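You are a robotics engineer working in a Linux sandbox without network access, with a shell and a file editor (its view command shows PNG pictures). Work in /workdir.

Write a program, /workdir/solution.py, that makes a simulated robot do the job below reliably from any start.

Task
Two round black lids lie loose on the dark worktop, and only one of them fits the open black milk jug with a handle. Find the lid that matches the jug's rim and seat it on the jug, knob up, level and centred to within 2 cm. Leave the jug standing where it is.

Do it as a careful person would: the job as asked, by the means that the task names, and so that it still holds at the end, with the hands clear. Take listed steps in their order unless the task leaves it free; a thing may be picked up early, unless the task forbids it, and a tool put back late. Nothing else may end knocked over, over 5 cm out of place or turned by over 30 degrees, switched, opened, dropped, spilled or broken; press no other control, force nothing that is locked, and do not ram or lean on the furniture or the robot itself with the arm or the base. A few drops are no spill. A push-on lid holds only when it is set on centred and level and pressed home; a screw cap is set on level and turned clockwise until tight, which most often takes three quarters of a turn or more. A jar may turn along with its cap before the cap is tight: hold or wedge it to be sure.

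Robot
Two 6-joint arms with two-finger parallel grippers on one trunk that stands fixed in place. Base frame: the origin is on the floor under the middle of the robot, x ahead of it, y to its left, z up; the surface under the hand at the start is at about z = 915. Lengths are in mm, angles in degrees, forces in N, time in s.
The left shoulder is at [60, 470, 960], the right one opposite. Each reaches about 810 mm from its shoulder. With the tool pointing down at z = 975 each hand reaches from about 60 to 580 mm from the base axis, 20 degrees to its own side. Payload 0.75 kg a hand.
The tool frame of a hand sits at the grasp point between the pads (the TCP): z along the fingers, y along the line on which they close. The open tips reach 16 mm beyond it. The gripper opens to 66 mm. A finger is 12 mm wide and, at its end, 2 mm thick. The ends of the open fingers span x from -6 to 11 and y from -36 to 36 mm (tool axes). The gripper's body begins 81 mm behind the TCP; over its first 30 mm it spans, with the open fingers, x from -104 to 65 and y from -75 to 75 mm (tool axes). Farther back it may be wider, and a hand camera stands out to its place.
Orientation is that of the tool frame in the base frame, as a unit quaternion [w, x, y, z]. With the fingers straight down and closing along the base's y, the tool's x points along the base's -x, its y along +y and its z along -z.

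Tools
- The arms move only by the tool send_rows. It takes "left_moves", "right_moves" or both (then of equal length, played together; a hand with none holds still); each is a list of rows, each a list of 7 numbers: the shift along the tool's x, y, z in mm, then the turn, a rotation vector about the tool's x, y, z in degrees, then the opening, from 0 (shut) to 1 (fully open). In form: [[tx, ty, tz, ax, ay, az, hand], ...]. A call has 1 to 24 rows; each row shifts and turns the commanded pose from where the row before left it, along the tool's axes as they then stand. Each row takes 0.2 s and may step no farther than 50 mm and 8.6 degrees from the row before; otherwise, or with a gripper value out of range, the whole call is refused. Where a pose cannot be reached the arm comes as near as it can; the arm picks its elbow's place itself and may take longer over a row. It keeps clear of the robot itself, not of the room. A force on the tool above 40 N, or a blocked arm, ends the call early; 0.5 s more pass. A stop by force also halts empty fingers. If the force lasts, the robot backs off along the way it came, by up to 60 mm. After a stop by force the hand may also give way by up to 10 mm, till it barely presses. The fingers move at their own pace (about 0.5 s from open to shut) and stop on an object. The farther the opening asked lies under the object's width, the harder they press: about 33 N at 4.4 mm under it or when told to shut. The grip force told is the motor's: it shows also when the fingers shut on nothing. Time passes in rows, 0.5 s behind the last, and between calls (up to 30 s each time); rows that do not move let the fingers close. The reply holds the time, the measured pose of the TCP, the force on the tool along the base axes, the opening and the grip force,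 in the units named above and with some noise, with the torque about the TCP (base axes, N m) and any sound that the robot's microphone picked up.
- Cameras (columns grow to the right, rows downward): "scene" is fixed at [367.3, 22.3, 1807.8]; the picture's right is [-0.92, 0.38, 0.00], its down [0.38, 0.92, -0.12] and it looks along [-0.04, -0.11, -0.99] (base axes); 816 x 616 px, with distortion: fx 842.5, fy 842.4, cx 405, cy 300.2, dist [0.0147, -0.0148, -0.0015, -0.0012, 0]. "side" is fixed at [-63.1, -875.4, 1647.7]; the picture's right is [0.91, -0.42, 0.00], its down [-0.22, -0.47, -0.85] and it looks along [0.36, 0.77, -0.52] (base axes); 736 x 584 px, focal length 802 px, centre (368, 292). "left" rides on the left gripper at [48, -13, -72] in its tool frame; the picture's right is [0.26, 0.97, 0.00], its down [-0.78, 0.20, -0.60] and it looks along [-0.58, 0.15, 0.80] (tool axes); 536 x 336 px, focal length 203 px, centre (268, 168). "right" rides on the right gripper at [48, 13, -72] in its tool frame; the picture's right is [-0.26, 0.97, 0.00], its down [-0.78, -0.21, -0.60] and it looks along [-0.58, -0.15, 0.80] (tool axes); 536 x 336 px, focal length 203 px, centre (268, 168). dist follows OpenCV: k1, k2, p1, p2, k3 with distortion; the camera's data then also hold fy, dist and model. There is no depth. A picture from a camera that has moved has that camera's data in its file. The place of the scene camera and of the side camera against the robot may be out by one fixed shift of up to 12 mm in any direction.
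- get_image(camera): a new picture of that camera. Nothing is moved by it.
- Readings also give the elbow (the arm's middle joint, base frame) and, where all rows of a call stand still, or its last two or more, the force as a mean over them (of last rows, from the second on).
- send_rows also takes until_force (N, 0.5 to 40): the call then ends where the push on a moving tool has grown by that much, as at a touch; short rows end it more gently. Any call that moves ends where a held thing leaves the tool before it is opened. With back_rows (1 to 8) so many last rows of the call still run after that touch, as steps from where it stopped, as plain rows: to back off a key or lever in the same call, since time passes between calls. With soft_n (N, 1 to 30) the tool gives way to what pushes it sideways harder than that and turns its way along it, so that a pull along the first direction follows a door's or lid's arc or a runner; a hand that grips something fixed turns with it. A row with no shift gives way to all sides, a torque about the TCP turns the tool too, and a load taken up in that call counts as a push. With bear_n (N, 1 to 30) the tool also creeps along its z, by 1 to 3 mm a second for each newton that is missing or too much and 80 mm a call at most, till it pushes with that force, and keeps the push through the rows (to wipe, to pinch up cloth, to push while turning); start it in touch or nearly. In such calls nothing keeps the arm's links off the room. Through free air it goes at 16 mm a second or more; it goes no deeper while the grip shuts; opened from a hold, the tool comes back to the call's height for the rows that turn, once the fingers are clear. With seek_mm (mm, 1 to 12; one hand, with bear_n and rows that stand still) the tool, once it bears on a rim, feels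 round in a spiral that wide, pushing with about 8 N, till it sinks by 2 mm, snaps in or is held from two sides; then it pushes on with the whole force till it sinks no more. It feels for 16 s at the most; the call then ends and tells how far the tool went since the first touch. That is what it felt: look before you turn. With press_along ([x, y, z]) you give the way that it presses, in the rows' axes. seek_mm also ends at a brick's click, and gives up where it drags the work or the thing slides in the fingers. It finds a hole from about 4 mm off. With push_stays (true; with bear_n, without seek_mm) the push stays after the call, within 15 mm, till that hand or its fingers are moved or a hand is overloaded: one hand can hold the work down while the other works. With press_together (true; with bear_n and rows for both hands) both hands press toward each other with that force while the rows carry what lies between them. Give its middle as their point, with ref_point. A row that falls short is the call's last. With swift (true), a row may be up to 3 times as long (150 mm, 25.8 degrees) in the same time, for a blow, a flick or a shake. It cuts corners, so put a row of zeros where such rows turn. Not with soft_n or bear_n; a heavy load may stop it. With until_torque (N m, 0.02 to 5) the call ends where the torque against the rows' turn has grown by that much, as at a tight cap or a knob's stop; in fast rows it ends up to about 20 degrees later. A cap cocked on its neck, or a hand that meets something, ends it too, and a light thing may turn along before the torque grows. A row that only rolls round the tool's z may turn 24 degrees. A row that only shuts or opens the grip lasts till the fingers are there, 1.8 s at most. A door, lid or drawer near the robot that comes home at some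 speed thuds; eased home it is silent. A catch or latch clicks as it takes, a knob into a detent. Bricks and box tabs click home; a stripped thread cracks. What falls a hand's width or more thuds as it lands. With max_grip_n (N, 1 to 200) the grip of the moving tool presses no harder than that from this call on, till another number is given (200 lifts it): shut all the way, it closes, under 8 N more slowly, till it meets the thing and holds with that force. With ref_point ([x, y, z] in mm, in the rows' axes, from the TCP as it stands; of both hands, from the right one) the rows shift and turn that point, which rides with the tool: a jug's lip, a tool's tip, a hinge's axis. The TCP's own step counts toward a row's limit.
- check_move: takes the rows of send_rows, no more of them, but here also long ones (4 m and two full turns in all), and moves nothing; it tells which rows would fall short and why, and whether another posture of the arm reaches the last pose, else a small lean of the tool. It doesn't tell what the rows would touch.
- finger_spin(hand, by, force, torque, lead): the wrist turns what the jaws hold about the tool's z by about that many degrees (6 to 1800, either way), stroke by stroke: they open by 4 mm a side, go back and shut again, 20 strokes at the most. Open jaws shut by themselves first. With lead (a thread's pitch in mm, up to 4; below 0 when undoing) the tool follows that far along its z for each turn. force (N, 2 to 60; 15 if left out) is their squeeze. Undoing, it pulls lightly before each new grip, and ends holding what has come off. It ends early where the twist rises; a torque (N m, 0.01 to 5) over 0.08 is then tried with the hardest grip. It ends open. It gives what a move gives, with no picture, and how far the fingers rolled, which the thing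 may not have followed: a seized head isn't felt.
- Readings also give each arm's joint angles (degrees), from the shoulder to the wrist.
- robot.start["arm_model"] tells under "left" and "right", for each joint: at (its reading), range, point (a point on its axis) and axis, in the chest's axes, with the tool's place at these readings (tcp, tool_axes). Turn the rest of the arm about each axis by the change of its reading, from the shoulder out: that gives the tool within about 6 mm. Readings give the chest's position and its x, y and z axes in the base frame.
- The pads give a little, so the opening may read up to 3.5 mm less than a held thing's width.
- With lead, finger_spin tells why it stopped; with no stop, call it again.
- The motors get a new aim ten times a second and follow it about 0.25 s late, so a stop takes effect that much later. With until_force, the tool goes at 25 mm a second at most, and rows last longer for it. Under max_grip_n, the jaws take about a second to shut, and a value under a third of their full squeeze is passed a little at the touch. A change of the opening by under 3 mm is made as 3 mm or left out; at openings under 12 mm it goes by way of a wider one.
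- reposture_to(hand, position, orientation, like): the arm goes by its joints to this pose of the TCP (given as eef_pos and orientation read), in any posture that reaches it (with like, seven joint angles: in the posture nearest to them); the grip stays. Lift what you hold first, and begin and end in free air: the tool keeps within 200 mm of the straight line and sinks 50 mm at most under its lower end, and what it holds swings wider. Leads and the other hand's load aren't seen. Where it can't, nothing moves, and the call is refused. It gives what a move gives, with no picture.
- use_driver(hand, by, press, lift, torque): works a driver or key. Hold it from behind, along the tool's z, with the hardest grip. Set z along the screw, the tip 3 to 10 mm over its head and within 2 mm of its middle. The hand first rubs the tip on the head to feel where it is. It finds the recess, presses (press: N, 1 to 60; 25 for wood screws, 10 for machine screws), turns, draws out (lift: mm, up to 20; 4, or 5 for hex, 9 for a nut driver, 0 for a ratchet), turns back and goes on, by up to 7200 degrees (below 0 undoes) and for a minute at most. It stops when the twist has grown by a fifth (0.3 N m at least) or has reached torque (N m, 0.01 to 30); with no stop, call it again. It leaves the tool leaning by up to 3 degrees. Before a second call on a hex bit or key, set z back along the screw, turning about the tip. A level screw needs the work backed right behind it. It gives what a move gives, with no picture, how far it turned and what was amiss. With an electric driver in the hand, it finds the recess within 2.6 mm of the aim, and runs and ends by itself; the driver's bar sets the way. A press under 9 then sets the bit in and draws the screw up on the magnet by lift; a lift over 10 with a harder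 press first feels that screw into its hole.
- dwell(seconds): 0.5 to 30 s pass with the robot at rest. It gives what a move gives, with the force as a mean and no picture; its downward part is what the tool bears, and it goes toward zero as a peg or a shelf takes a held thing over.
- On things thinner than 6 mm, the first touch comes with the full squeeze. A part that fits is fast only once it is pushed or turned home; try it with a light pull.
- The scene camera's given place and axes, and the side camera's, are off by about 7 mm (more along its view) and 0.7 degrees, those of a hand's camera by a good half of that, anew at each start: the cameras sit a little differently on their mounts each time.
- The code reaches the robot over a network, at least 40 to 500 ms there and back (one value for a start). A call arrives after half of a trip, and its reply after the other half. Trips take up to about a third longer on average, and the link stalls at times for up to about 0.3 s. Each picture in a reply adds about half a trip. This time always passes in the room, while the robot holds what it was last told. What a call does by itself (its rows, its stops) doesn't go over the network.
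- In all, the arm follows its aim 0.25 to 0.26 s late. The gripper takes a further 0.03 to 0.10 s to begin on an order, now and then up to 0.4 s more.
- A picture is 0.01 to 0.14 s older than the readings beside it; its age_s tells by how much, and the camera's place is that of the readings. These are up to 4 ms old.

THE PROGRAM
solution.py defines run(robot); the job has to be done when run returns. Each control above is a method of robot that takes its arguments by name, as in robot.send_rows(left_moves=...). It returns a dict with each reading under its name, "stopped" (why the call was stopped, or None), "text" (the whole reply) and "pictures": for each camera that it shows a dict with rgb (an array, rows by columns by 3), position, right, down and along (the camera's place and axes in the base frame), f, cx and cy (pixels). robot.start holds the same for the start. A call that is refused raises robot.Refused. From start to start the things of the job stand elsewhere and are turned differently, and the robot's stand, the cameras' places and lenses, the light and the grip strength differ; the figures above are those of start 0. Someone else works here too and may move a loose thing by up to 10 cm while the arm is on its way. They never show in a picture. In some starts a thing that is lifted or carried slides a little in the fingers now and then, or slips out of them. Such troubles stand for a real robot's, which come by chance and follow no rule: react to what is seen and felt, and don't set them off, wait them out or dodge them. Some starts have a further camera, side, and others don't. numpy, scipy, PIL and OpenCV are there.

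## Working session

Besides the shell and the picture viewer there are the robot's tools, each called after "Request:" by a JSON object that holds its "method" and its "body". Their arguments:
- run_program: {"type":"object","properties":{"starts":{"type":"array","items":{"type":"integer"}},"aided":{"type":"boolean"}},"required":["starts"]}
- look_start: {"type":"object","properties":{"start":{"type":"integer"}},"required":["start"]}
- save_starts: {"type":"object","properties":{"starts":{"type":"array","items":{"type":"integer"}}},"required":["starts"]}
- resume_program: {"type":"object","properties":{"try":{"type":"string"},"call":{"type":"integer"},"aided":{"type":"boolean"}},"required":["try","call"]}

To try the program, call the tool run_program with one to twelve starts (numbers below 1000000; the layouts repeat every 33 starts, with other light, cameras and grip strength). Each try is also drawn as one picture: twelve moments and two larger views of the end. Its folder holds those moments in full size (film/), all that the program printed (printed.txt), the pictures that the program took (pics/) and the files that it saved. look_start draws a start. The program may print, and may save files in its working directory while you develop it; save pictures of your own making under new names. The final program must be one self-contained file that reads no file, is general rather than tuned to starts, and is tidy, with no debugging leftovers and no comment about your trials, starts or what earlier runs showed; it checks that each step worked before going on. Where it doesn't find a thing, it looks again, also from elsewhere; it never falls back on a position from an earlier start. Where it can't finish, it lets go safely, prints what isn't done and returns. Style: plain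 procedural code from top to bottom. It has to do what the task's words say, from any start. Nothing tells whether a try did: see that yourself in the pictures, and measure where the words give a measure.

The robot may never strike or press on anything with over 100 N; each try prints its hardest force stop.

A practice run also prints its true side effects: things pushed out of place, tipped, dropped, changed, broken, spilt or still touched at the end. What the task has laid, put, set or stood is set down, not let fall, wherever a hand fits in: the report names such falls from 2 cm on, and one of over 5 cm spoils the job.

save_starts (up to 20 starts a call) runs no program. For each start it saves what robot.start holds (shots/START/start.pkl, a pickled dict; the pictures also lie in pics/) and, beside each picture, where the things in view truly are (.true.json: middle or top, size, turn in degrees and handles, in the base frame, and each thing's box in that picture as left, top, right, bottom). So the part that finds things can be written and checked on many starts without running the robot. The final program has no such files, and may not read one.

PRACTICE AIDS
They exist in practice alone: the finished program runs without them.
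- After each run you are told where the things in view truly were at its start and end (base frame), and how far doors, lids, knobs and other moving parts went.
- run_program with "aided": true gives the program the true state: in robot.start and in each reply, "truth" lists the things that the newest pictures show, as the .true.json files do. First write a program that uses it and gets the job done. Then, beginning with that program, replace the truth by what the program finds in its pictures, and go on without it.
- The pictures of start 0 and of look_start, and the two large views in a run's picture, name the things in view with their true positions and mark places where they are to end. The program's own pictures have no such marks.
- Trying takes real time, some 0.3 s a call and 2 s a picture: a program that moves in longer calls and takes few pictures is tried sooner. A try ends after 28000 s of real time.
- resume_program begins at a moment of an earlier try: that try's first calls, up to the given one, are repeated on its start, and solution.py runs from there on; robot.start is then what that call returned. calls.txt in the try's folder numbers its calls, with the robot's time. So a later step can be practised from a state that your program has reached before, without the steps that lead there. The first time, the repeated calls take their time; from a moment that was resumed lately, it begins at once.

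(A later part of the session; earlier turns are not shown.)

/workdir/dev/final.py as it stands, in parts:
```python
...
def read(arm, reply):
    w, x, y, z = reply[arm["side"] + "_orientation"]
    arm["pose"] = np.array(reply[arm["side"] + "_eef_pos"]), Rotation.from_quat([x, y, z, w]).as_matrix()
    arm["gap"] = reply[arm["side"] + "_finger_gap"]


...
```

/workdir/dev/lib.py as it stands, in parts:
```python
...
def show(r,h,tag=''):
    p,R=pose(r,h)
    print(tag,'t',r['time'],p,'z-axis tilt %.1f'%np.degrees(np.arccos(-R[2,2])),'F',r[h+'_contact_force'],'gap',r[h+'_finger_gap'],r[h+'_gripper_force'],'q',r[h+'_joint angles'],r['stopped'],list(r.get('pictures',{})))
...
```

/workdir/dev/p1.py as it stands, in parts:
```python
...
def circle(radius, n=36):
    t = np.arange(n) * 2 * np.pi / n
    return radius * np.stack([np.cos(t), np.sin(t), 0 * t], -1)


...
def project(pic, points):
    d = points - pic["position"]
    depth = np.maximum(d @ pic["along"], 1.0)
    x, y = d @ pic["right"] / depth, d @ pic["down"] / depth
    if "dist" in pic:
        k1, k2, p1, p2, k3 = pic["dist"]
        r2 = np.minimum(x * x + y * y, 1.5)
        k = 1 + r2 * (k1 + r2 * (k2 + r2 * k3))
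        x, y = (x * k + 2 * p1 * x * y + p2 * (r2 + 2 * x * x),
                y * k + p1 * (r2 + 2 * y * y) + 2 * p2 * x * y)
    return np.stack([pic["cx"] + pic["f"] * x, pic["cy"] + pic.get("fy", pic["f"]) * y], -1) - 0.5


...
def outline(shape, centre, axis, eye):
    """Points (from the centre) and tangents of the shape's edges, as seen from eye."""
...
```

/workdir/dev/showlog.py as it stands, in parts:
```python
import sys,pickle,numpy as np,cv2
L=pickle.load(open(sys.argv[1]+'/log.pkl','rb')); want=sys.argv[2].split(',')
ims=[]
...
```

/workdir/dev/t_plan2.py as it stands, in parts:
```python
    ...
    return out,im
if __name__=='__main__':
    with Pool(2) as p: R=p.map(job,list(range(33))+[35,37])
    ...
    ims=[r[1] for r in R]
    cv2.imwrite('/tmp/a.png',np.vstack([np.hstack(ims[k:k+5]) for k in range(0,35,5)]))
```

Request:
{"method": "run_program", "body": {"starts": [13,24], "aided": true}}

```text
start 13: the program ran to its end; ended at 104 s after 75 calls; force stops 0; side effects: none; picture: runs/009_start13/film.png
truly, at the start (base frame, mm): frother lid middle [430.0, -129.0, 932.0], turned 127.0 degrees; frother jug middle [415.0, 66.0, 970.0], turned 148.0 degrees; frother whisk middle [433.0, 55.0, 929.0], turned to 0.0 degrees (shut 0.0, open 360.0); used mug middle [523.0, 291.0, 961.0], turned 40.0 degrees; capsule lid middle [628.0, -200.0, 1147.0], turned to -0.0 degrees (shut 0.0, open 100.0); blender lid middle [460.0, -360.0, 934.0], turned 0.0 degrees; dishwasher rinse button middle [348.0, 310.0, 830.0], slid to -0.0 (shut 0.0, open 2.0); dishwasher wash button middle [348.0, 360.0, 830.0], slid to -0.0 (shut 0.0, open 2.0); frother button middle [673.0, 55.0, 935.0], slid to -0.0 (shut 0.0, open 2.0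)
truly, at the end (base frame, mm): frother lid middle [435.0, 56.0, 1036.0], turned 162.0 degrees; frother jug middle [416.0, 66.0, 970.0], turned 148.0 degrees; blender lid middle [460.0, -360.0, 934.0], turned 0.0 degrees; dishwasher wash button middle [348.0, 360.0, 830.0], slid to -0.0 (shut 0.0, open 2.0); dishwasher rinse button middle [348.0, 310.0, 830.0], slid to -0.0 (shut 0.0, open 2.0); used mug middle [523.0, 291.0, 961.0], turned 40.0 degrees
truly, parts that move: frother whisk turns from 0 (shut) to 360 (open) degrees: 0 at the start, 0 to 0 on the way, 0 at the end; capsule lid turns from 0 (shut) to 100 (open) degrees: -0 at the start, -0 to -0 on the way, -0 at the end; dishwasher rinse button slides from 0 (shut) to 2 (open) mm: -0 at the start, -0 to -0 on the way, -0 at the end; dishwasher wash button slides from 0 (shut) to 2 (open) mm: -0 at the start, -0 to -0 on the way, -0 at the end; frother button slides from 0 (shut) to 2 (open) mm: -0 at the start, -0 to -0 on the way, -0 at the end; pot cupboard left door turns from 0 (shut) to 88 (open) degrees: 0 at the start, 0 to 0 on the way, 0 at the end
survey [ 426.1   61.3 1025. ] [ 422.7 -120.   915. ] lid [430.0, -129.0, 932.0] tilt 0 jug [432.8  54.9] z 970.0 tilt 0
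plan right t 55 cost 0.3  az 19 el 105 -> az 55 el 64
picked 18 gap 20.4 held [23.2 -0.  21. ]
lined up 21 calls h 8.3 miss [ 0.4  0.2 -0. ] tilt 0.6 0.38 0.52
depth 47 -0.8 [1.8 0.9 0.3] tilt 0.6 lid [434.0, 57.0, 1042.0] tilt 1 jug [432.8  54.9] z 970.0 tilt 0
lined up 12 calls h 8.9 miss [ 0.5 -0.2 -0.1] tilt 0.5 0.40 0.57
depth 61 -0.3 [-1.3 -0.8 -0.6] tilt 1.4 lid [431.0, 55.0, 1041.0] tilt 2 jug [432.8  54.9] z 970.0 tilt 0
lined up 6 calls h 11.0 miss [ 0.8 -0.2 -0.1] tilt 0.0 0.37 0.52
depth 69 4.1 [ 2.9  0.3 -4.8] tilt 0.6 lid [435.0, 56.0, 1037.0] tilt 1 jug [433.8  54.9] z 970.0 tilt 0
depth 71 5.0 [ 2.2  0.  -5.6] tilt 0.5 lid [435.0, 56.0, 1036.0] tilt 0 jug [433.8  54.9] z 970.0 tilt 0
The lid is seated on the jug.
time 103.6 calls 75 pics 15

start 24: the program ran to its end; ended at 71 s after 40 calls; force stops 0; side effects: none; picture: runs/009_start24/film.png
truly, at the start (base frame, mm): frother lid middle [524.0, -43.0, 932.0], turned 13.0 degrees; frother jug middle [677.0, 100.0, 970.0], turned 42.0 degrees; dishwasher rinse button middle [448.0, 310.0, 830.0], slid to -0.0 (shut 0.0, open 2.0); used mug middle [623.0, 291.0, 961.0], turned 40.0 degrees; dishwasher wash button middle [448.0, 360.0, 830.0], slid to -0.0 (shut 0.0, open 2.0); frother whisk middle [662.0, 86.0, 929.0], turned to 0.0 degrees (shut 0.0, open 360.0)
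truly, at the end (base frame, mm): frother lid middle [664.0, 85.0, 1036.0], turned 29.0 degrees; frother jug middle [678.0, 99.0, 970.0], turned 43.0 degrees
truly, parts that move: dishwasher rinse button slides from 0 (shut) to 2 (open) mm: -0 at the start, -0 to -0 on the way, -0 at the end; dishwasher wash button slides from 0 (shut) to 2 (open) mm: -0 at the start, -0 to -0 on the way, -0 at the end; frother whisk turns from 0 (shut) to 360 (open) degrees: 0 at the start, 0 to 0 on the way, -0 at the end; frother button slides from 0 (shut) to 2 (open) mm: -0 at the start, -0 to -0 on the way, -0 at the end; capsule lid turns from 0 (shut) to 100 (open) degrees: -0 at the start, -0 to -0 on the way, -0 at the end; short coffee button slides from 0 (shut) to 2 (open) mm: -0 at the start, -0 to -0 on the way, -0 at the end; long coffee button slides from 0 (shut) to 2 (open) mm: -0 at the start, -0 to -0 on the way, -0 at the end; pot cupboard left door turns from 0 (shut) to 88 (open) degrees: 0 at the start, 0 to 0 on the way, 0 at the end
survey [ 659.4   88.7 1025. ] [520.9 -41.2 915. ] lid [524.0, -43.0, 932.0] tilt 0 jug [661.4  85.9] z 970.0 tilt 0
plan left t 55 cost 0.0  az -48 el 57 -> az -32 el 32
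picked 21 gap 20.5 held [19.2  0.  18.3]
lined up 5 calls h 10.9 miss [0.3 0.2 0. ] tilt 0.7 0.36 0.44
depth 34 2.5 [ 1.1 -0.8 -3.8] tilt 1.9 lid [664.0, 85.0, 1038.0] tilt 1 jug [662.6  84.7] z 970.0 tilt 0
depth 36 5.2 [ 2.4 -1.3 -5.8] tilt 0.9 lid [664.0, 85.0, 1036.0] tilt 0 jug [662.6  84.7] z 970.0 tilt 0
The lid is seated on the jug.
time 71.4 calls 40 pics 10
```

```bash
cd /workdir; cut -c1-200 runs/009_start13/log.txt
```

```text
mount [-1.5  0.2  2.1]
mount [0.1 3.6 0.1]
      #1 t3.6 left 13 [181.2, 399.1, 1179.8] gap 66.0 F [6.2, -6.4, 8.9] q [29.6, -35.7, 0.0, 97.6, 0.6, 117.5, 29.9]
      #2 t6.4 right 11 [182.8, -399.9, 1178.9] gap 66.0 F [6.0, 5.7, 10.8] q [29.3, -35.3, 0.0, 97.6, 0.4, 117.5, 29.3]
survey [ 426.1   61.3 1025. ] [ 422.7 -120.   915. ] lid [430.0, -129.0, 932.0] tilt 0 jug [432.8  54.9] z 970.0 tilt 0
      #4 t13.2 left 17 [382.6, 112.7, 1183.0] gap 66.0 F [-9.5, 9.6, -7.6] q [47.8, -7.5, 0.0, 91.2, 0.5, 41.4, -0.4]
      #5 t15.0 left 6 [382.8, 111.6, 1113.2] gap 66.0 F [2.2, -1.2, 7.5] q [48.0, -7.5, 0.0, 105.0, 0.3, 26.8, 0.0]
  settle 1 calls tol 6.0 [-0.6  2.6  6.2] bias [-0.2  1.1 -0.1 -0.1  0.   0.3]
   fit 6 JUG [ 431.2   49.7 1035.2] d [  5.1 -11.6  10.2] ax [-0.3  2.5] 0.56 lid [430.0, -129.0, 932.0] tilt 0 jug [432.8  54.9] z 970.0 tilt 0
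inspected [ 430.7   53.2 1025. ] [ 427.4 -128.1  915. ]
plan right t 55 cost 0.3  az 19 el 105 -> az 55 el 64
      #7 t17.2 left 6 [376.0, 118.9, 1139.2] gap 66.0 F [8.1, -9.0, 1.0] q [48.0, -10.8, 0.0, 105.2, -0.2, 26.7, 0.2]
      #8 t21.5 left 19 [181.6, 400.4, 1176.9] gap 66.0 F [3.5, 0.3, -8.5] q [29.0, -35.5, 0.0, 98.2, 0.6, 117.5, 29.3]
      #9 t25.1 right 15 [351.0, -157.6, 1178.6] gap 66.0 F [-5.8, -12.4, -8.0] q [62.2, -12.1, 0.0, 96.6, -41.2, 57.8, 54.1]
      #10 t27.9 right 11 [352.2, -153.8, 1008.9] gap 66.0 F [0.2, 2.4, 6.6] q [62.4, -5.3, 0.0, 123.5, -68.7, 37.3, 92.8]
  settle 1 calls tol 5.2 [-0.4 -0.1  5.9] bias [-0.1  1.   0.3 -0.2 -0.5 -0.2]
   fit 11 LID [ 418.2 -131.5  905.1] d [-9.1 -3.5 -9.9] ax [ 3.5 -5.7] 0.55 lid [430.0, -129.0, 932.0] tilt 0 jug [432.8  54.9] z 970.0 tilt 0
      #12 t29.9 right 6 [386.9, -147.2, 956.0] gap 66.0 F [-0.1, 1.3, 5.1] q [55.1, 3.1, 0.0, 124.5, -84.0, 24.8, 111.0]
  settle 1 calls tol 3.0 [-1.8  0.5  1. ] bias [-0.3  1.1  0.1 -0.2 -0.4 -0.1]
   fit 13 LID [ 423.  -137.6  909.2] d [ 4.8 -6.   4.1] ax [ 3.9 -5.8] 0.49 lid [430.0, -129.0, 932.0] tilt 0 jug [432.8  54.9] z 970.0 tilt 0
      #14 t31.6 right 4 [419.2, -144.6, 940.2] gap 66.0 F [-10.6, -9.6, 2.7] q [50.9, 8.5, 0.0, 120.2, -85.8, 21.6, 111.1]
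      #15 t32.5 right 2 [421.6, -141.5, 943.2] gap 66.0 F [-9.3, -9.2, 1.7] q [50.8, 8.7, 0.0, 119.3, -84.5, 21.3, 109.0]
  settle 2 calls tol 1.5 [ 0.4  0.2 -1.9] bias [-0.2  0.5 -0.3 -0.2 -0.4 -0.1]
   fit 16 LID [ 423.7 -136.3  912.2] d [0.7 1.3 3. ] ax [ 4.7 -5.8] 0.41 lid [430.0, -129.0, 932.0] tilt 0 jug [432.8  54.9] z 970.0 tilt 0
      #17 t33.7 right 2 [422.3, -140.5, 943.1] gap 66.0 F [-9.0, -7.8, 3.7] q [50.6, 8.7, 0.0, 119.2, -85.0, 20.8, 110.0]
  settle 1 calls tol 1.5 [ 0.1 -0.1  3. ] bias [-0.2  0.7 -0.5 -0.1 -0.2  0. ]
      #18 t35.1 right 2 [422.6, -140.0, 943.5] gap 20.4 F [-8.0, -10.6, 2.4] q [50.6, 8.8, 0.0, 119.0, -84.6, 20.7, 109.8]
picked 18 gap 20.4 held [23.2 -0.  21. ]
      #19 t36.8 right 6 [424.4, -140.0, 973.3] gap 20.4 F [9.0, 9.6, -4.8] q [50.4, 5.5, 0.0, 118.9, -85.2, 20.7, 110.5]
   fit 20 LID [ 427.5 -134.1  942.8] d [ 0.6 -0.3  0. ] ax [ 1.7 -8.7] 0.46 lid [432.0, -128.0, 962.0] tilt 4 jug [432.8  54.9] z 970.0 tilt 0
   held [22.8 -0.4 21.3] [-46.8   0.6 -33. ]
      #21 t38.8 right 6 [422.6, -142.7, 1017.4] gap 20.4 F [7.1, 7.0, -4.0] q [50.4, 0.3, 0.0, 118.8, -85.1, 20.8, 110.4]
      #22 t42.6 right 16 [409.8, 20.8, 1179.0] gap 20.4 F [-13.4, -19.8, -14.5] q [54.5, 17.5, 0.0, 59.8, -0.1, 48.0, 0.3]
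      #23 t45.8 right 13 [408.5, 21.3, 1096.2] gap 20.4 F [-4.1, -4.6, 0.6] q [54.5, 15.7, 0.0, 78.8, 0.8, 30.0, -0.9]
  settle 1 calls tol 3.0 [ 0.3 -0.1  4.2] bias [-0.   0.7 -0.3  0.4  0.   0.1]
   fit 24 LID [ 411.4   24.7 1065.2] d [-0.1 -0.2 -0.2] ax [-0.8 -0.1] 0.39 lid [411.0, 29.0, 1073.0] tilt 8 jug [432.8  54.9] z 970.0 tilt 0
   held [23.1 -0.5 21.2] [-47.    0.7 -32.8]
   fit 24 JUG [ 431.3   55.2 1033.1] d [0.6 2.  8.1] ax [ 4.7 -4.8] 0.63 lid [411.0, 29.0, 1073.0] tilt 8 jug [432.8  54.9] z 970.0 tilt 0
      #25 t47.8 right 5 [430.5, 45.5, 1070.1] gap 20.4 F [-14.4, -16.6, -5.3] q [52.3, 23.1, 0.0, 72.7, 13.2, 29.4, -7.1]
      #26 t48.7 right 2 [432.2, 46.8, 1073.4] gap 20.4 F [-12.8, -15.9, -3.8] q [52.3, 23.2, 0.0, 72.2, 13.0, 29.1, -6.7]
      #27 t49.7 right 2 [432.7, 47.1, 1074.7] gap 20.4 F [-13.4, -17.7, -7.1] q [52.3, 23.2, 0.0, 72.0, 13.0, 29.1, -6.7]
      #28 t50.6 right 2 [433.1, 47.0, 1074.9] gap 20.6 F [-13.0, -17.3, -6.5] q [52.3, 23.2, 0.0, 72.0, 12.7, 29.1, -6.5]
      #29 t51.6 right 2 [432.2, 47.7, 1075.1] gap 20.6 F [-7.3, -8.0, -2.8] q [52.3, 23.2, 0.0, 71.9, 13.1, 29.1, -7.1]
      #30 t52.6 right 2 [432.3, 48.1, 1075.3] gap 20.6 F [3.4, 2.7, 3.6] q [52.3, 23.3, 0.0, 71.9, 13.2, 29.0, -7.2]
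      #31 t53.5 right 2 [431.8, 48.5, 1075.2] gap 20.6 F [0.9, -1.0, 0.0] q [52.4, 23.3, 0.0, 71.9, 12.9, 29.0, -6.8]
      #32 t54.5 right 2 [430.6, 49.0, 1074.7] gap 20.6 F [5.2, 7.8, 4.2] q [52.4, 23.3, 0.0, 72.0, 13.6, 29.0, -7.7]
      #33 t55.5 right 2 [430.5, 47.9, 1072.8] gap 20.6 F [1.0, 0.6, 0.5] q [52.4, 23.3, 0.0, 72.1, 13.0, 29.4, -6.6]
      #34 t56.5 right 2 [430.5, 47.8, 1072.5] gap 20.6 F [4.0, 3.6, 4.2] q [52.4, 23.3, 0.0, 72.1, 13.0, 29.4, -6.7]
      #35 t57.4 right 2 [431.2, 48.1, 1073.2] gap 20.6 F [6.5, 9.0, 6.1] q [52.4, 23.3, 0.0, 72.1, 13.2, 29.0, -7.3]
      #36 t58.4 right 2 [432.2, 47.5, 1073.2] gap 20.6 F [3.1, 4.8, 2.4] q [52.3, 23.3, 0.0, 72.2, 13.2, 29.0, -7.3]
  settle 12 calls tol 0.6 [ 0.7  0.1 -1.6] bias [-0.1 -0.5  0.1  0.1 -0.4  0.2]
   fit 37 LID [ 432.3   53.4 1042.4] d [0.1 0.1 0. ] ax [ 4.5 -4.7] 0.40 lid [431.0, 57.0, 1048.0] tilt 1 jug [432.8  54.9] z 970.0 tilt 0
   held [23.  -0.5 21.4] [-46.9   0.7 -33. ]
   fit 37 JUG [ 433.7   52.6 1035.1] d [ 2.4 -2.7  2. ] ax [ 4.4 -5.4] 0.53 lid [431.0, 57.0, 1048.0] tilt 1 jug [432.8  54.9] z 970.0 tilt 0
      #38 t60.9 right 8 [431.7, 42.6, 1091.0] gap 20.6 F [-3.0, -2.9, 2.0] q [51.8, 21.5, 0.0, 72.6, 15.0, 28.7, -8.7]
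      #39 t61.8 right 2 [434.4, 44.0, 1081.1] gap 20.6 F [1.8, 2.5, 7.7] q [51.8, 22.4, 0.0, 72.7, 14.6, 28.3, -8.2]
      #40 t62.8 right 2 [434.4, 43.8, 1077.0] gap 20.6 F [-0.4, -1.2, 3.4] q [51.8, 22.6, 0.0, 73.1, 14.5, 28.1, -8.5]
      #41 t63.8 right 2 [433.6, 42.8, 1071.9] gap 20.6 F [-11.4, -14.6, -5.1] q [51.8, 22.8, 0.0, 73.1, 14.2, 28.9, -8.2]
      #42 t64.7 right 2 [433.6, 43.1, 1072.2] gap 20.6 F [-7.4, -9.3, -2.0] q [51.8, 22.8, 0.0, 73.0, 14.2, 28.9, -8.0]
      #43 t65.7 right 2 [432.4, 44.4, 1073.2] gap 20.6 F [-8.0, -8.2, -2.6] q [51.9, 22.8, 0.0, 72.9, 14.8, 28.7, -8.9]
      #44 t66.7 right 2 [433.9, 44.7, 1074.8] gap 20.6 F [-2.3, -3.7, -1.2] q [51.9, 22.8, 0.0, 72.9, 14.5, 28.3, -8.6]
  settle 7 calls tol 0.6 [ 0.2  0.6 -1.9] bias [-0.  -0.1 -0.4  0.2 -0.6  0.1]
   fit 45 LID [ 434.    50.8 1044. ] d [-0.1 -0.2 -0. ] ax [ 4.6 -5.1] 0.38 lid [433.0, 55.0, 1050.0] tilt 1 jug [432.8  54.9] z 970.0 tilt 0
   held [23.1 -0.5 21.2] [-47.1   0.6 -32.7]
   fit 45 JUG [ 433.7   52.3 1035.8] d [-0.1 -0.3  0.8] ax [ 4.3 -5.7] 0.52 lid [433.0, 55.0, 1050.0] tilt 1 jug [432.8  54.9] z 970.0 tilt 0
lined up 21 calls h 8.3 miss [ 0.4  0.2 -0. ] tilt 0.6 0.38 0.52
      #46 t68.7 right 6 [435.3, 47.0, 1066.8] gap 20.6 F [-8.7, -10.0, -2.1] q [51.9, 23.7, 0.0, 72.9, 15.0, 27.8, -9.1]
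   fit 47 LID [ 435.5   53.2 1036.2] d [0.2 0.3 0.2] ax [ 4.7 -5.2] 0.44 lid [434.0, 57.0, 1042.0] tilt 1 jug [432.8  54.9] z 970.0 tilt 0
   held [22.8 -0.6 21.4] [-46.9   0.5 -33. ]
depth 47 -0.8 [1.8 0.9 0.3] tilt 0.6 lid [434.0, 57.0, 1042.0] tilt 1 jug [432.8  54.9] z 970.0 tilt 0
      #48 t71.3 right 9 [433.5, 43.5, 1089.5] gap 20.6 F [-5.6, -4.7, 0.4] q [51.8, 21.7, 0.0, 72.8, 15.2, 27.7, -9.0]
      #49 t72.3 right 2 [433.9, 43.3, 1081.0] gap 20.6 F [-3.0, -3.6, 2.5] q [51.8, 22.2, 0.0, 73.1, 14.9, 27.9, -9.1]
      #50 t73.3 right 2 [433.6, 43.1, 1076.2] gap 20.6 F [-4.4, -5.3, -0.4] q [51.8, 22.5, 0.0, 73.1, 14.7, 28.4, -9.0]
      #51 t74.2 right 2 [434.3, 43.2, 1076.7] gap 20.6 F [3.2, 1.9, 5.0] q [51.9, 22.5, 0.0, 73.2, 13.8, 28.1, -7.9]
      #52 t75.2 right 2 [432.5, 43.4, 1074.9] gap 20.6 F [-10.3, -10.4, -4.0] q [51.9, 22.5, 0.0, 73.2, 14.6, 28.6, -8.6]
      #53 t76.2 right 2 [432.7, 43.6, 1075.3] gap 20.6 F [-10.4, -13.4, -3.6] q [51.9, 22.5, 0.0, 73.1, 14.6, 28.5, -8.6]
      #54 t77.1 right 2 [433.3, 45.4, 1078.4] gap 20.6 F [-1.8, 0.3, 2.7] q [51.9, 22.6, 0.0, 73.1, 15.5, 27.6, -9.5]
      #55 t78.1 right 2 [434.8, 44.3, 1077.7] gap 20.6 F [4.7, 4.1, 4.5] q [51.9, 22.6, 0.0, 73.1, 14.3, 27.6, -8.6]
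      #56 t79.1 right 2 [434.1, 43.9, 1076.3] gap 20.6 F [0.0, -0.7, 0.8] q [51.9, 22.6, 0.0, 73.2, 14.3, 27.9, -8.6]
      #57 t80.0 right 2 [434.1, 43.9, 1076.1] gap 20.6 F [2.5, 4.4, 1.4] q [51.9, 22.6, 0.0, 73.2, 14.3, 27.9, -8.5]
      #58 t81.0 right 2 [433.9, 43.8, 1075.7] gap 20.6 F [2.1, 1.6, 0.5] q [51.9, 22.6, 0.0, 73.2, 14.3, 28.0, -8.4]
  settle 11 calls tol 0.6 [ 0.6  0.1 -1.6] bias [-0.  -0.4  0.4 -0.4 -0.2  0.1]
   fit 59 LID [ 434.5   50.2 1044.7] d [ 0.2 -0.1 -0.4] ax [ 4.4 -5.5] 0.40 lid [433.0, 54.0, 1051.0] tilt 0 jug [432.8  54.9] z 970.0 tilt 0
   held [23.  -0.8 21.6] [-46.9   0.5 -32.9]
   fit 59 JUG [ 434.1   52.2 1036. ] d [ 0.5 -0.   0.2] ax [ 4.1 -5.8] 0.57 lid [433.0, 54.0, 1051.0] tilt 0 jug [432.8  54.9] z 970.0 tilt 0
lined up 12 calls h 8.9 miss [ 0.5 -0.2 -0.1] tilt 0.5 0.40 0.57
      #60 t83.3 right 7 [432.8, 45.0, 1065.7] gap 20.6 F [-0.2, -1.0, 4.1] q [51.9, 23.3, 0.0, 73.4, 15.2, 28.3, -9.1]
   fit 61 LID [ 432.8   51.4 1035.4] d [-0.1  0.4  0.7] ax [ 5.3 -5.1] 0.42 lid [431.0, 55.0, 1041.0] tilt 2 jug [432.8  54.9] z 970.0 tilt 0
   held [22.3 -0.4 21.5] [-46.7   0.4 -33.2]
depth 61 -0.3 [-1.3 -0.8 -0.6] tilt 1.4 lid [431.0, 55.0, 1041.0] tilt 2 jug [432.8  54.9] z 970.0 tilt 0
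      #62 t85.9 right 9 [429.4, 41.6, 1084.4] gap 20.6 F [-5.9, -8.2, -1.7] q [51.8, 21.4, 0.0, 73.8, 15.8, 28.3, -10.2]
      #63 t86.8 right 2 [430.6, 42.6, 1076.3] gap 20.6 F [-8.7, -10.6, -1.0] q [51.8, 22.1, 0.0, 73.8, 15.7, 28.3, -9.9]
      #64 t87.8 right 2 [434.4, 41.8, 1075.2] gap 20.6 F [-13.7, -17.1, -6.1] q [51.8, 22.4, 0.0, 73.5, 13.6, 28.1, -8.0]
      #65 t88.8 right 2 [432.9, 43.6, 1076.9] gap 20.6 F [-15.1, -16.5, -5.7] q [51.8, 22.4, 0.0, 73.3, 15.2, 28.1, -9.4]
      #66 t89.8 right 2 [433.9, 43.6, 1077.6] gap 20.6 F [-9.5, -12.4, -2.9] q [51.8, 22.4, 0.0, 73.3, 14.6, 27.9, -8.9]
  settle 5 calls tol 0.6 [0.3 0.4 0.5] bias [-0.1  0.4 -0.4  0.2 -0.6 -0.1]
   fit 67 LID [ 434.6   50.1 1046.6] d [ 0.1 -0.4 -0.8] ax [ 4.3 -5.6] 0.37 lid [433.0, 54.0, 1053.0] tilt 0 jug [432.8  54.9] z 970.0 tilt 0
   fit 67 LID [ 442.9   57.8 1053.7] d [ 1.1 -2.1  1.3] ax [-11.8 -22. ] 0.18 lid [433.0, 54.0, 1053.0] tilt 0 jug [432.8  54.9] z 970.0 tilt 0
   fit 67 LID [ 448.9   55.5 1044.5] d [10.6  0.  -4.7] ax [ -2.5 -14.3] 0.20 lid [433.0, 54.0, 1053.0] tilt 0 jug [432.8  54.9] z 970.0 tilt 0
   fit 67 LID [ 434.7   50.1 1046.6] d [ 0.1 -0.4 -0.8] ax [ 4.4 -5.6] 0.36 lid [433.0, 54.0, 1053.0] tilt 0 jug [432.8  54.9] z 970.0 tilt 0
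   fit 67 LID [ 433.4   53.4 1052.9] d [2.6 8.1 6.1] ax [10.5  2.5] 0.25 lid [433.0, 54.0, 1053.0] tilt 0 jug [432.8  54.9] z 970.0 tilt 0
   fit 67 LID [ 418.9   43.7 1031.4] d [ -8.3   3.9 -16.2] ax [18.7 15. ] 0.19 lid [433.0, 54.0, 1053.0] tilt 0 jug [432.8  54.9] z 970.0 tilt 0
   held [23.1 -0.8 21.7] [-47.    0.4 -32.8]
   fit 67 JUG [ 433.8   52.5 1035.8] d [-0.3  0.3 -0.2] ax [ 4.3 -5.6] 0.52 lid [433.0, 54.0, 1053.0] tilt 0 jug [432.8  54.9] z 970.0 tilt 0
lined up 6 calls h 11.0 miss [ 0.8 -0.2 -0.1] tilt 0.0 0.37 0.52
      #68 t92.9 right 7 [436.3, 46.4, 1061.6] gap 20.6 F [-13.6, -17.2, -3.9] q [51.8, 24.0, 0.0, 73.1, 14.4, 27.6, -8.6]
   fit 69 LID [ 436.7   52.8 1030.9] d [0.2 0.5 0.5] ax [ 4.8 -5.3] 0.44 lid [435.0, 56.0, 1037.0] tilt 1 jug [433.8  54.9] z 970.0 tilt 0
   held [22.4 -0.6 21.8] [-46.6   0.4 -33.4]
depth 69 4.1 [ 2.9  0.3 -4.8] tilt 0.6 lid [435.0, 56.0, 1037.0] tilt 1 jug [433.8  54.9] z 970.0 tilt 0
      #70 t94.3 right 2 [436.9, 46.7, 1060.2] gap 65.3 F [-10.4, -14.2, -4.0] q [51.9, 24.2, 0.0, 73.0, 13.7, 27.8, -8.1]
   fit 71 LID [ 436.    52.5 1030.2] d [-1.4 -0.4  0.7] ax [ 4. -6.] 0.42 lid [435.0, 56.0, 1036.0] tilt 0 jug [433.8  54.9] z 970.0 tilt 0
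   held [22.6  0.4 20.6] [-45.8   0.3 -34.4]
depth 71 5.0 [ 2.2  0.  -5.6] tilt 0.5 lid [435.0, 56.0, 1036.0] tilt 0 jug [433.8  54.9] z 970.0 tilt 0
      #72 t95.5 left 2 [179.3, 402.1, 1180.2] gap 66.0 F [0.5, -0.8, 0.3] q [28.9, -36.2, 0.0, 97.8, 0.6, 117.7, 29.3]
      #73 t97.5 right 7 [433.4, 42.5, 1091.6] gap 65.3 F [3.5, 4.6, -6.4] q [51.7, 21.5, 0.0, 72.8, 15.0, 28.0, -9.3]
      #74 t102.8 right 24 [184.7, -398.4, 1181.2] gap 65.3 F [5.3, 4.6, 9.1] q [29.1, -34.9, 0.0, 96.9, 0.6, 117.6, 29.0]
      #75 t103.6 right 1 [183.7, -399.2, 1181.0] gap 65.3 F [6.3, 5.1, 9.2] q [29.1, -34.9, 0.0, 96.9, 0.6, 117.9, 29.1]
```

View /workdir/runs/009_start13/film.png

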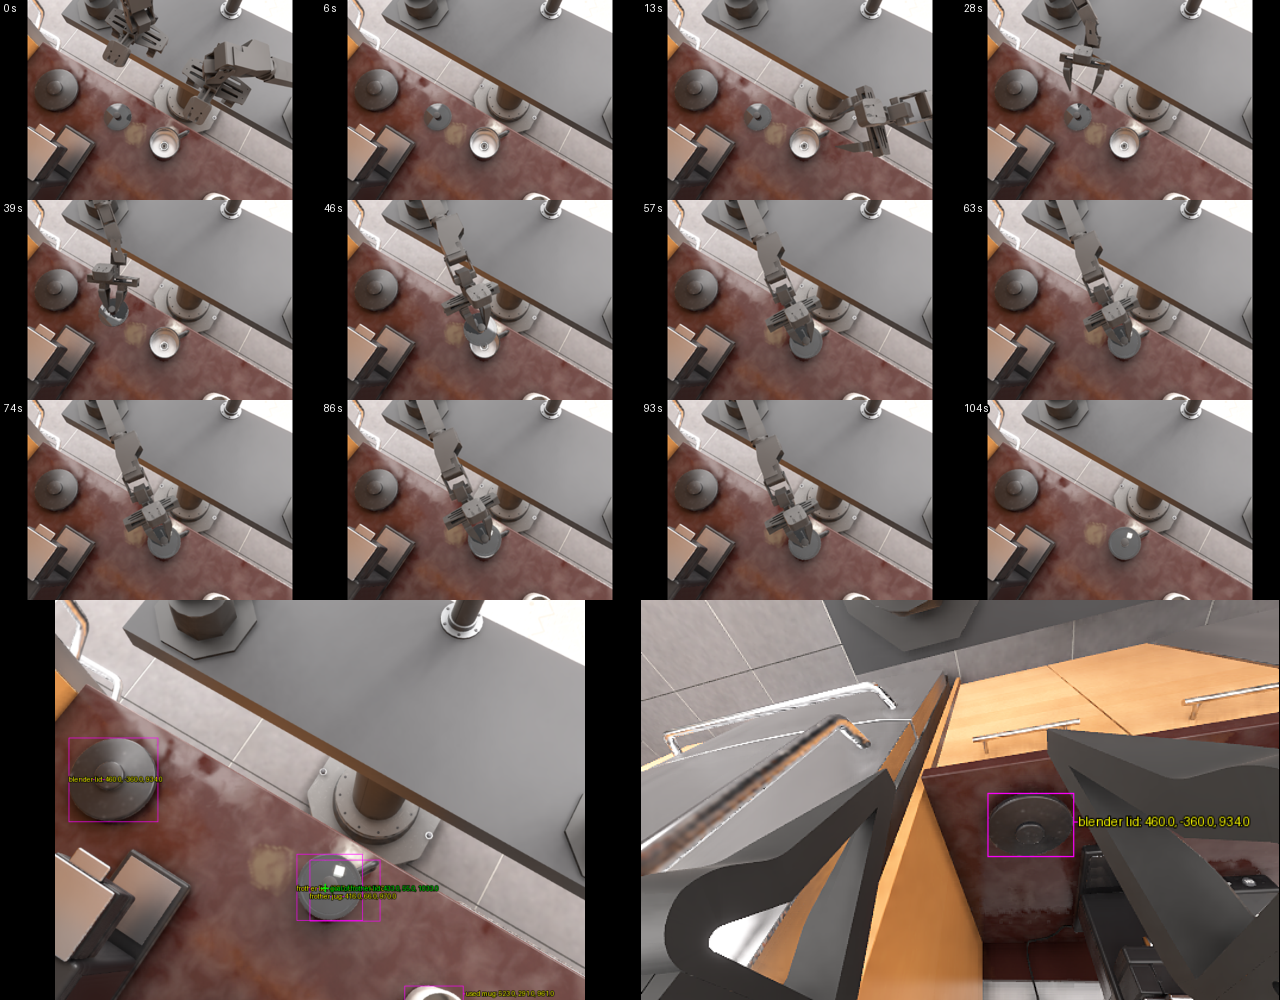

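```bash
cd /workdir; cat > dev/show.py <<'E'
import sys,pickle,glob
exec(open('/workdir/dev/p1.py').read())
def load(run):
    L=pickle.load(open(run+'/log.pkl','rb'))
    for e in L:
        f=f"{run}/pics/{e['n']:03d}_{e['cam']}.png"
        e['pic']['rgb']=cv2.imread(f)[:,:,::-1].copy()
    return L
def draw(pic,fits,k=1):
    im=cv2.resize((255*(pic['rgb'][:,:,::-1]/255.)**.6).astype(np.uint8),None,fx=k,fy=k,interpolation=cv2.INTER_CUBIC)
    for shape,f in fits:
        rel,_=outline(globals()[shape],f['centre'],f['axis'],pic['position'])
        for u,v in (project(pic,f['centre']+rel)+.5)*k-.5:
            if abs(u)<5000 and abs(v)<5000: cv2.circle(im,(int(u*16),int(v*16)),16,(0,255,0) if shape=='LID' else (0,200,255),-1,cv2.LINE_AA,4)
    return im
if __name__=='__main__':
    k=float(sys.argv[1]); ims=[]
    for a in sys.argv[2:]:
        run,ns=a.split(':'); L=load('runs/'+run)
        for e in L:
            if ns=='all' or str(e['n']) in ns.split(','):
                best={}
                for s,f in e['fits']:
                    if s not in best or f['score']>best[s]['score']: best[s]=f
                im=draw(e['pic'],best.items(),k); im=cv2.resize(im,(int(536*k),int(336*k)),interpolation=cv2.INTER_AREA)
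                cv2.putText(im,f"{run[4:]} #{e['n']} "+' '.join(f"{s} {f['score']:.2f}" for s,f in best.items()),(5,18),0,.55,(0,255,255),2); ims.append(im)
    c=max(1,int(3.3/k))
    while len(ims)%c: ims.append(ims[0]*0)
    cv2.imwrite('/tmp/a.png',np.vstack([np.hstack(ims[j:j+c]) for j in range(0,len(ims),c)]))
E
ls runs/009_start13/pics | head -30 | tr '\n' ' '; python3 dev/show.py 1.5 009_start13:16,24,59,69 009_start24:32,36
```

```text
000_left.json 000_left.png 000_right.json 000_right.png 000_scene.json 000_scene.png 000_side.json 000_side.png 004_scene.json 004_scene.png 008_left.json 008_left.png 015_right.json 015_right.png 017_right.json 017_right.png 020_right.json 020_right.png 025_right.json 025_right.png 031_right.json 031_right.png 046_right.json 046_right.png 055_right.json 055_right.png 058_right.json 058_right.png 072_right.json 072_right.png [ WARN:0@0.279] global loadsave.cpp:275 findDecoder imread_('runs/009_start13/pics/003_scene.png'): can't open/read file: check file path/integrity
Traceback (most recent call last):
  File "/workdir/dev/show.py", line 19, in <module>
    run,ns=a.split(':'); L=load('runs/'+run)
                           ~~~~^^^^^^^^^^^^^
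  File "/workdir/dev/show.py", line 7, in load
    e['pic']['rgb']=cv2.imread(f)[:,:,::-1].copy()
                    ~~~~~~~~~~~~~^^^^^^^^^^
TypeError: 'NoneType' object is not subscriptable
```

View /tmp/a.png

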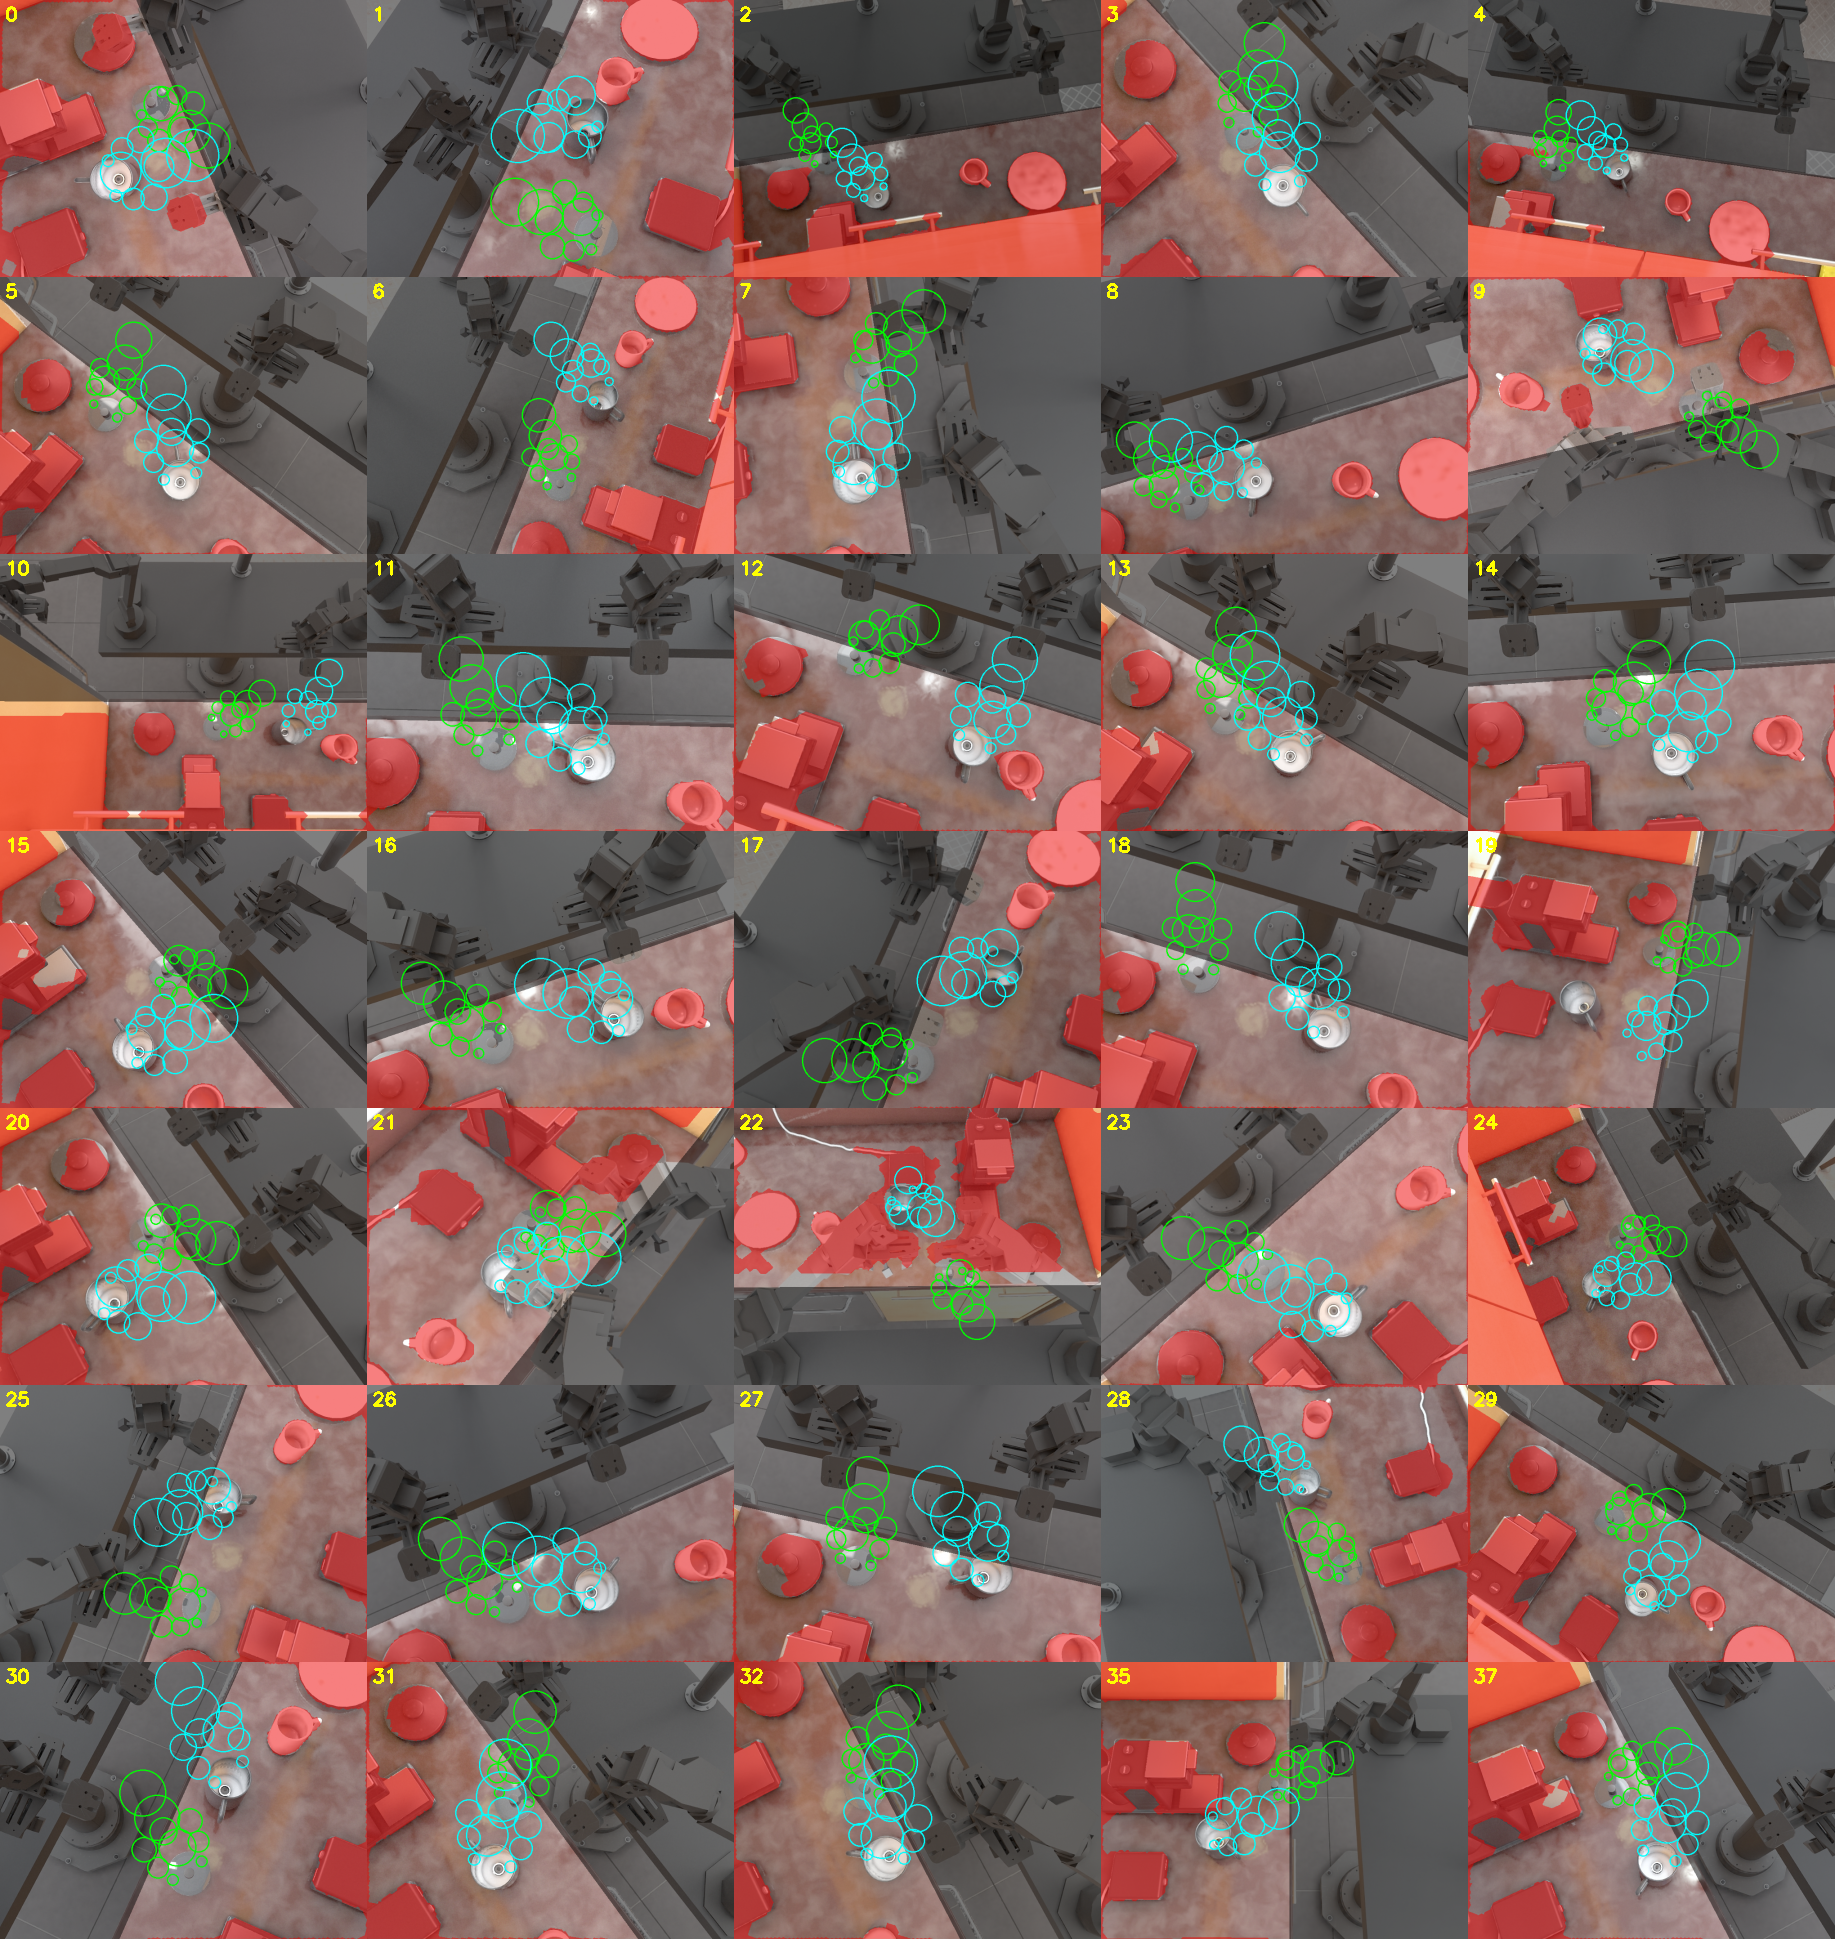

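```bash
cd /workdir; python3 - <<'E'
s=open('dev/show.py').read()
s=s.replace("""    for e in L:
        f=f"{run}/pics/{e['n']:03d}_{e['cam']}.png"
""","""    for e,f in zip(L,[f for f in sorted(glob.glob(run+'/pics/*.png')) if '/000_' not in f]):
""")
open('dev/show.py','w').write(s)
E
grep fit runs/009_start24/log.txt | cut -c1-100; python3 dev/show.py 1.5 009_start13:16,24,59,69 009_start24:32,36 && cp /tmp/a.png /tmp/b.png
```

```text
   fit 6 JUG [ 662.9   85.7 1026.7] d [ 3.5 -3.   1.7] ax [0.2 0.9] 0.49 lid [524.0, -43.0, 932.0] t
   fit 11 LID [524.4 -42.3 918.1] d [-0.4  0.6  3.1] ax [0.  1.1] 0.54 lid [524.0, -43.0, 932.0] til
   fit 14 LID [525.7 -43.1 917.5] d [ 1.3 -0.8 -0.6] ax [-0.5  1.3] 0.46 lid [524.0, -43.0, 932.0] t
   fit 16 LID [524.8 -43.  917.8] d [-0.8  0.2  0.4] ax [-0.3  1.5] 0.40 lid [524.0, -43.0, 932.0] t
   fit 23 LID [524.3 -42.2 949.4] d [-1.2 -0.6 -1.5] ax [-2.1  2.5] 0.40 lid [523.0, -42.0, 963.0] t
   fit 27 LID [ 632.4  108.6 1062.9] d [ 0.2  0.6 -0.4] ax [ 0.6 -1.5] 0.35 lid [633.0, 108.0, 1077.
   fit 27 LID [ 652.8  102.8 1069.7] d [11.3  0.6  2.6] ax [-19.1  13.1] 0.16 lid [633.0, 108.0, 107
   fit 27 LID [ 637.6  109.3 1064.1] d [ 0.6  4.2 -0.5] ax [-8.3  4.7] 0.15 lid [633.0, 108.0, 1077.
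   fit 27 LID [ 632.4  108.6 1062.9] d [ 0.2  0.6 -0.4] ax [ 0.5 -1.5] 0.35 lid [633.0, 108.0, 1077.
   fit 27 LID [ 647.   107.4 1065.7] d [19.7 -3.8  2.5] ax [ 8.6 -6.4] 0.22 lid [633.0, 108.0, 1077.
   fit 27 LID [ 607.9  105.1 1050. ] d [-14.6  -9.2 -14.4] ax [ 21.5 -13.2] 0.21 lid [633.0, 108.0, 
   fit 27 JUG [ 662.3   86.2 1027.3] d [-1.  -0.9  2.3] ax [-0.3  1. ] 0.55 lid [633.0, 108.0, 1077.
   fit 32 LID [ 661.9   87.2 1038.3] d [ 0.9 -0.3  0.7] ax [-0.4  1.6] 0.36 lid [662.0, 87.0, 1053.0
   fit 32 LID [ 662.6   87.3 1044.8] d [-7.7  5.7  3. ] ax [-20.5  14.5] 0.18 lid [662.0, 87.0, 1053
   fit 32 LID [ 661.8   86.7 1038. ] d [-4.   2.3 -1.2] ax [-4.3  4.3] 0.17 lid [662.0, 87.0, 1053.0
   fit 32 LID [ 661.9   87.2 1038.3] d [ 0.9 -0.3  0.7] ax [-0.4  1.6] 0.36 lid [662.0, 87.0, 1053.0
   fit 32 LID [ 669.1   88.3 1025.9] d [ 13.1  -2.3 -11.6] ax [ 9.7 -4.6] 0.18 lid [662.0, 87.0, 105
   fit 32 LID [ 641.1   77.9 1022.8] d [-10.  -15.9 -15.6] ax [ 20.5 -11.1] 0.20 lid [662.0, 87.0, 1
   fit 32 JUG [ 662.8   86.1 1027.5] d [ 0.5 -0.   0.1] ax [-0.9  1.1] 0.44 lid [662.0, 87.0, 1053.0
   fit 34 LID [ 663.9   85.3 1023.6] d [-1.2  0.4 -0.5] ax [0.9 0.6] 0.36 lid [664.0, 85.0, 1038.0] 
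   fit 34 LID [ 675.6   78.5 1030.3] d [ 1.3 -0.8  2. ] ax [-20.   13.1] 0.17 lid [664.0, 85.0, 1038
   fit 34 LID [ 672.3   80.3 1022.4] d [ 2.4 -1.7 -3.2] ax [-7.7  5.8] 0.18 lid [664.0, 85.0, 1038.0
   fit 34 LID [ 663.9   85.3 1023.6] d [-1.3  0.4 -0.5] ax [1.  0.6] 0.36 lid [664.0, 85.0, 1038.0] 
   fit 34 LID [ 668.9   84.3 1010.9] d [  8.6  -3.7 -12.8] ax [10.6 -5.6] 0.23 lid [664.0, 85.0, 103
   fit 34 LID [ 640.8  100.4 1013.9] d [-14.7   9.3 -10.7] ax [ 20.9 -11.4] 0.21 lid [664.0, 85.0, 1
   fit 36 LID [ 665.2   84.9 1021.7] d [ 1.4  0.1 -1.5] ax [-0.2  0.5] 0.37 lid [664.0, 85.0, 1036.0
   fit 36 LID [ 680.3   66.4 1028.4] d [  7.  -12.5   1.5] ax [-19.7  12.2] 0.16 lid [664.0, 85.0, 1
   fit 36 LID [ 665.3   84.2 1009.1] d [ -3.4   2.4 -15.3] ax [-9.8  8. ] 0.20 lid [664.0, 85.0, 103
   fit 36 LID [ 665.2   84.9 1021.6] d [ 1.4  0.1 -1.5] ax [-0.2  0.5] 0.37 lid [664.0, 85.0, 1036.0
   fit 36 LID [ 667.3   83.1 1008.4] d [  8.5  -4.8 -14.7] ax [10.5 -4.8] 0.22 lid [664.0, 85.0, 103
   fit 36 LID [ 636.6  103.5 1012.9] d [-17.4  12.4 -11.2] ax [ 21.5 -12.3] 0.20 lid [664.0, 85.0, 1
```

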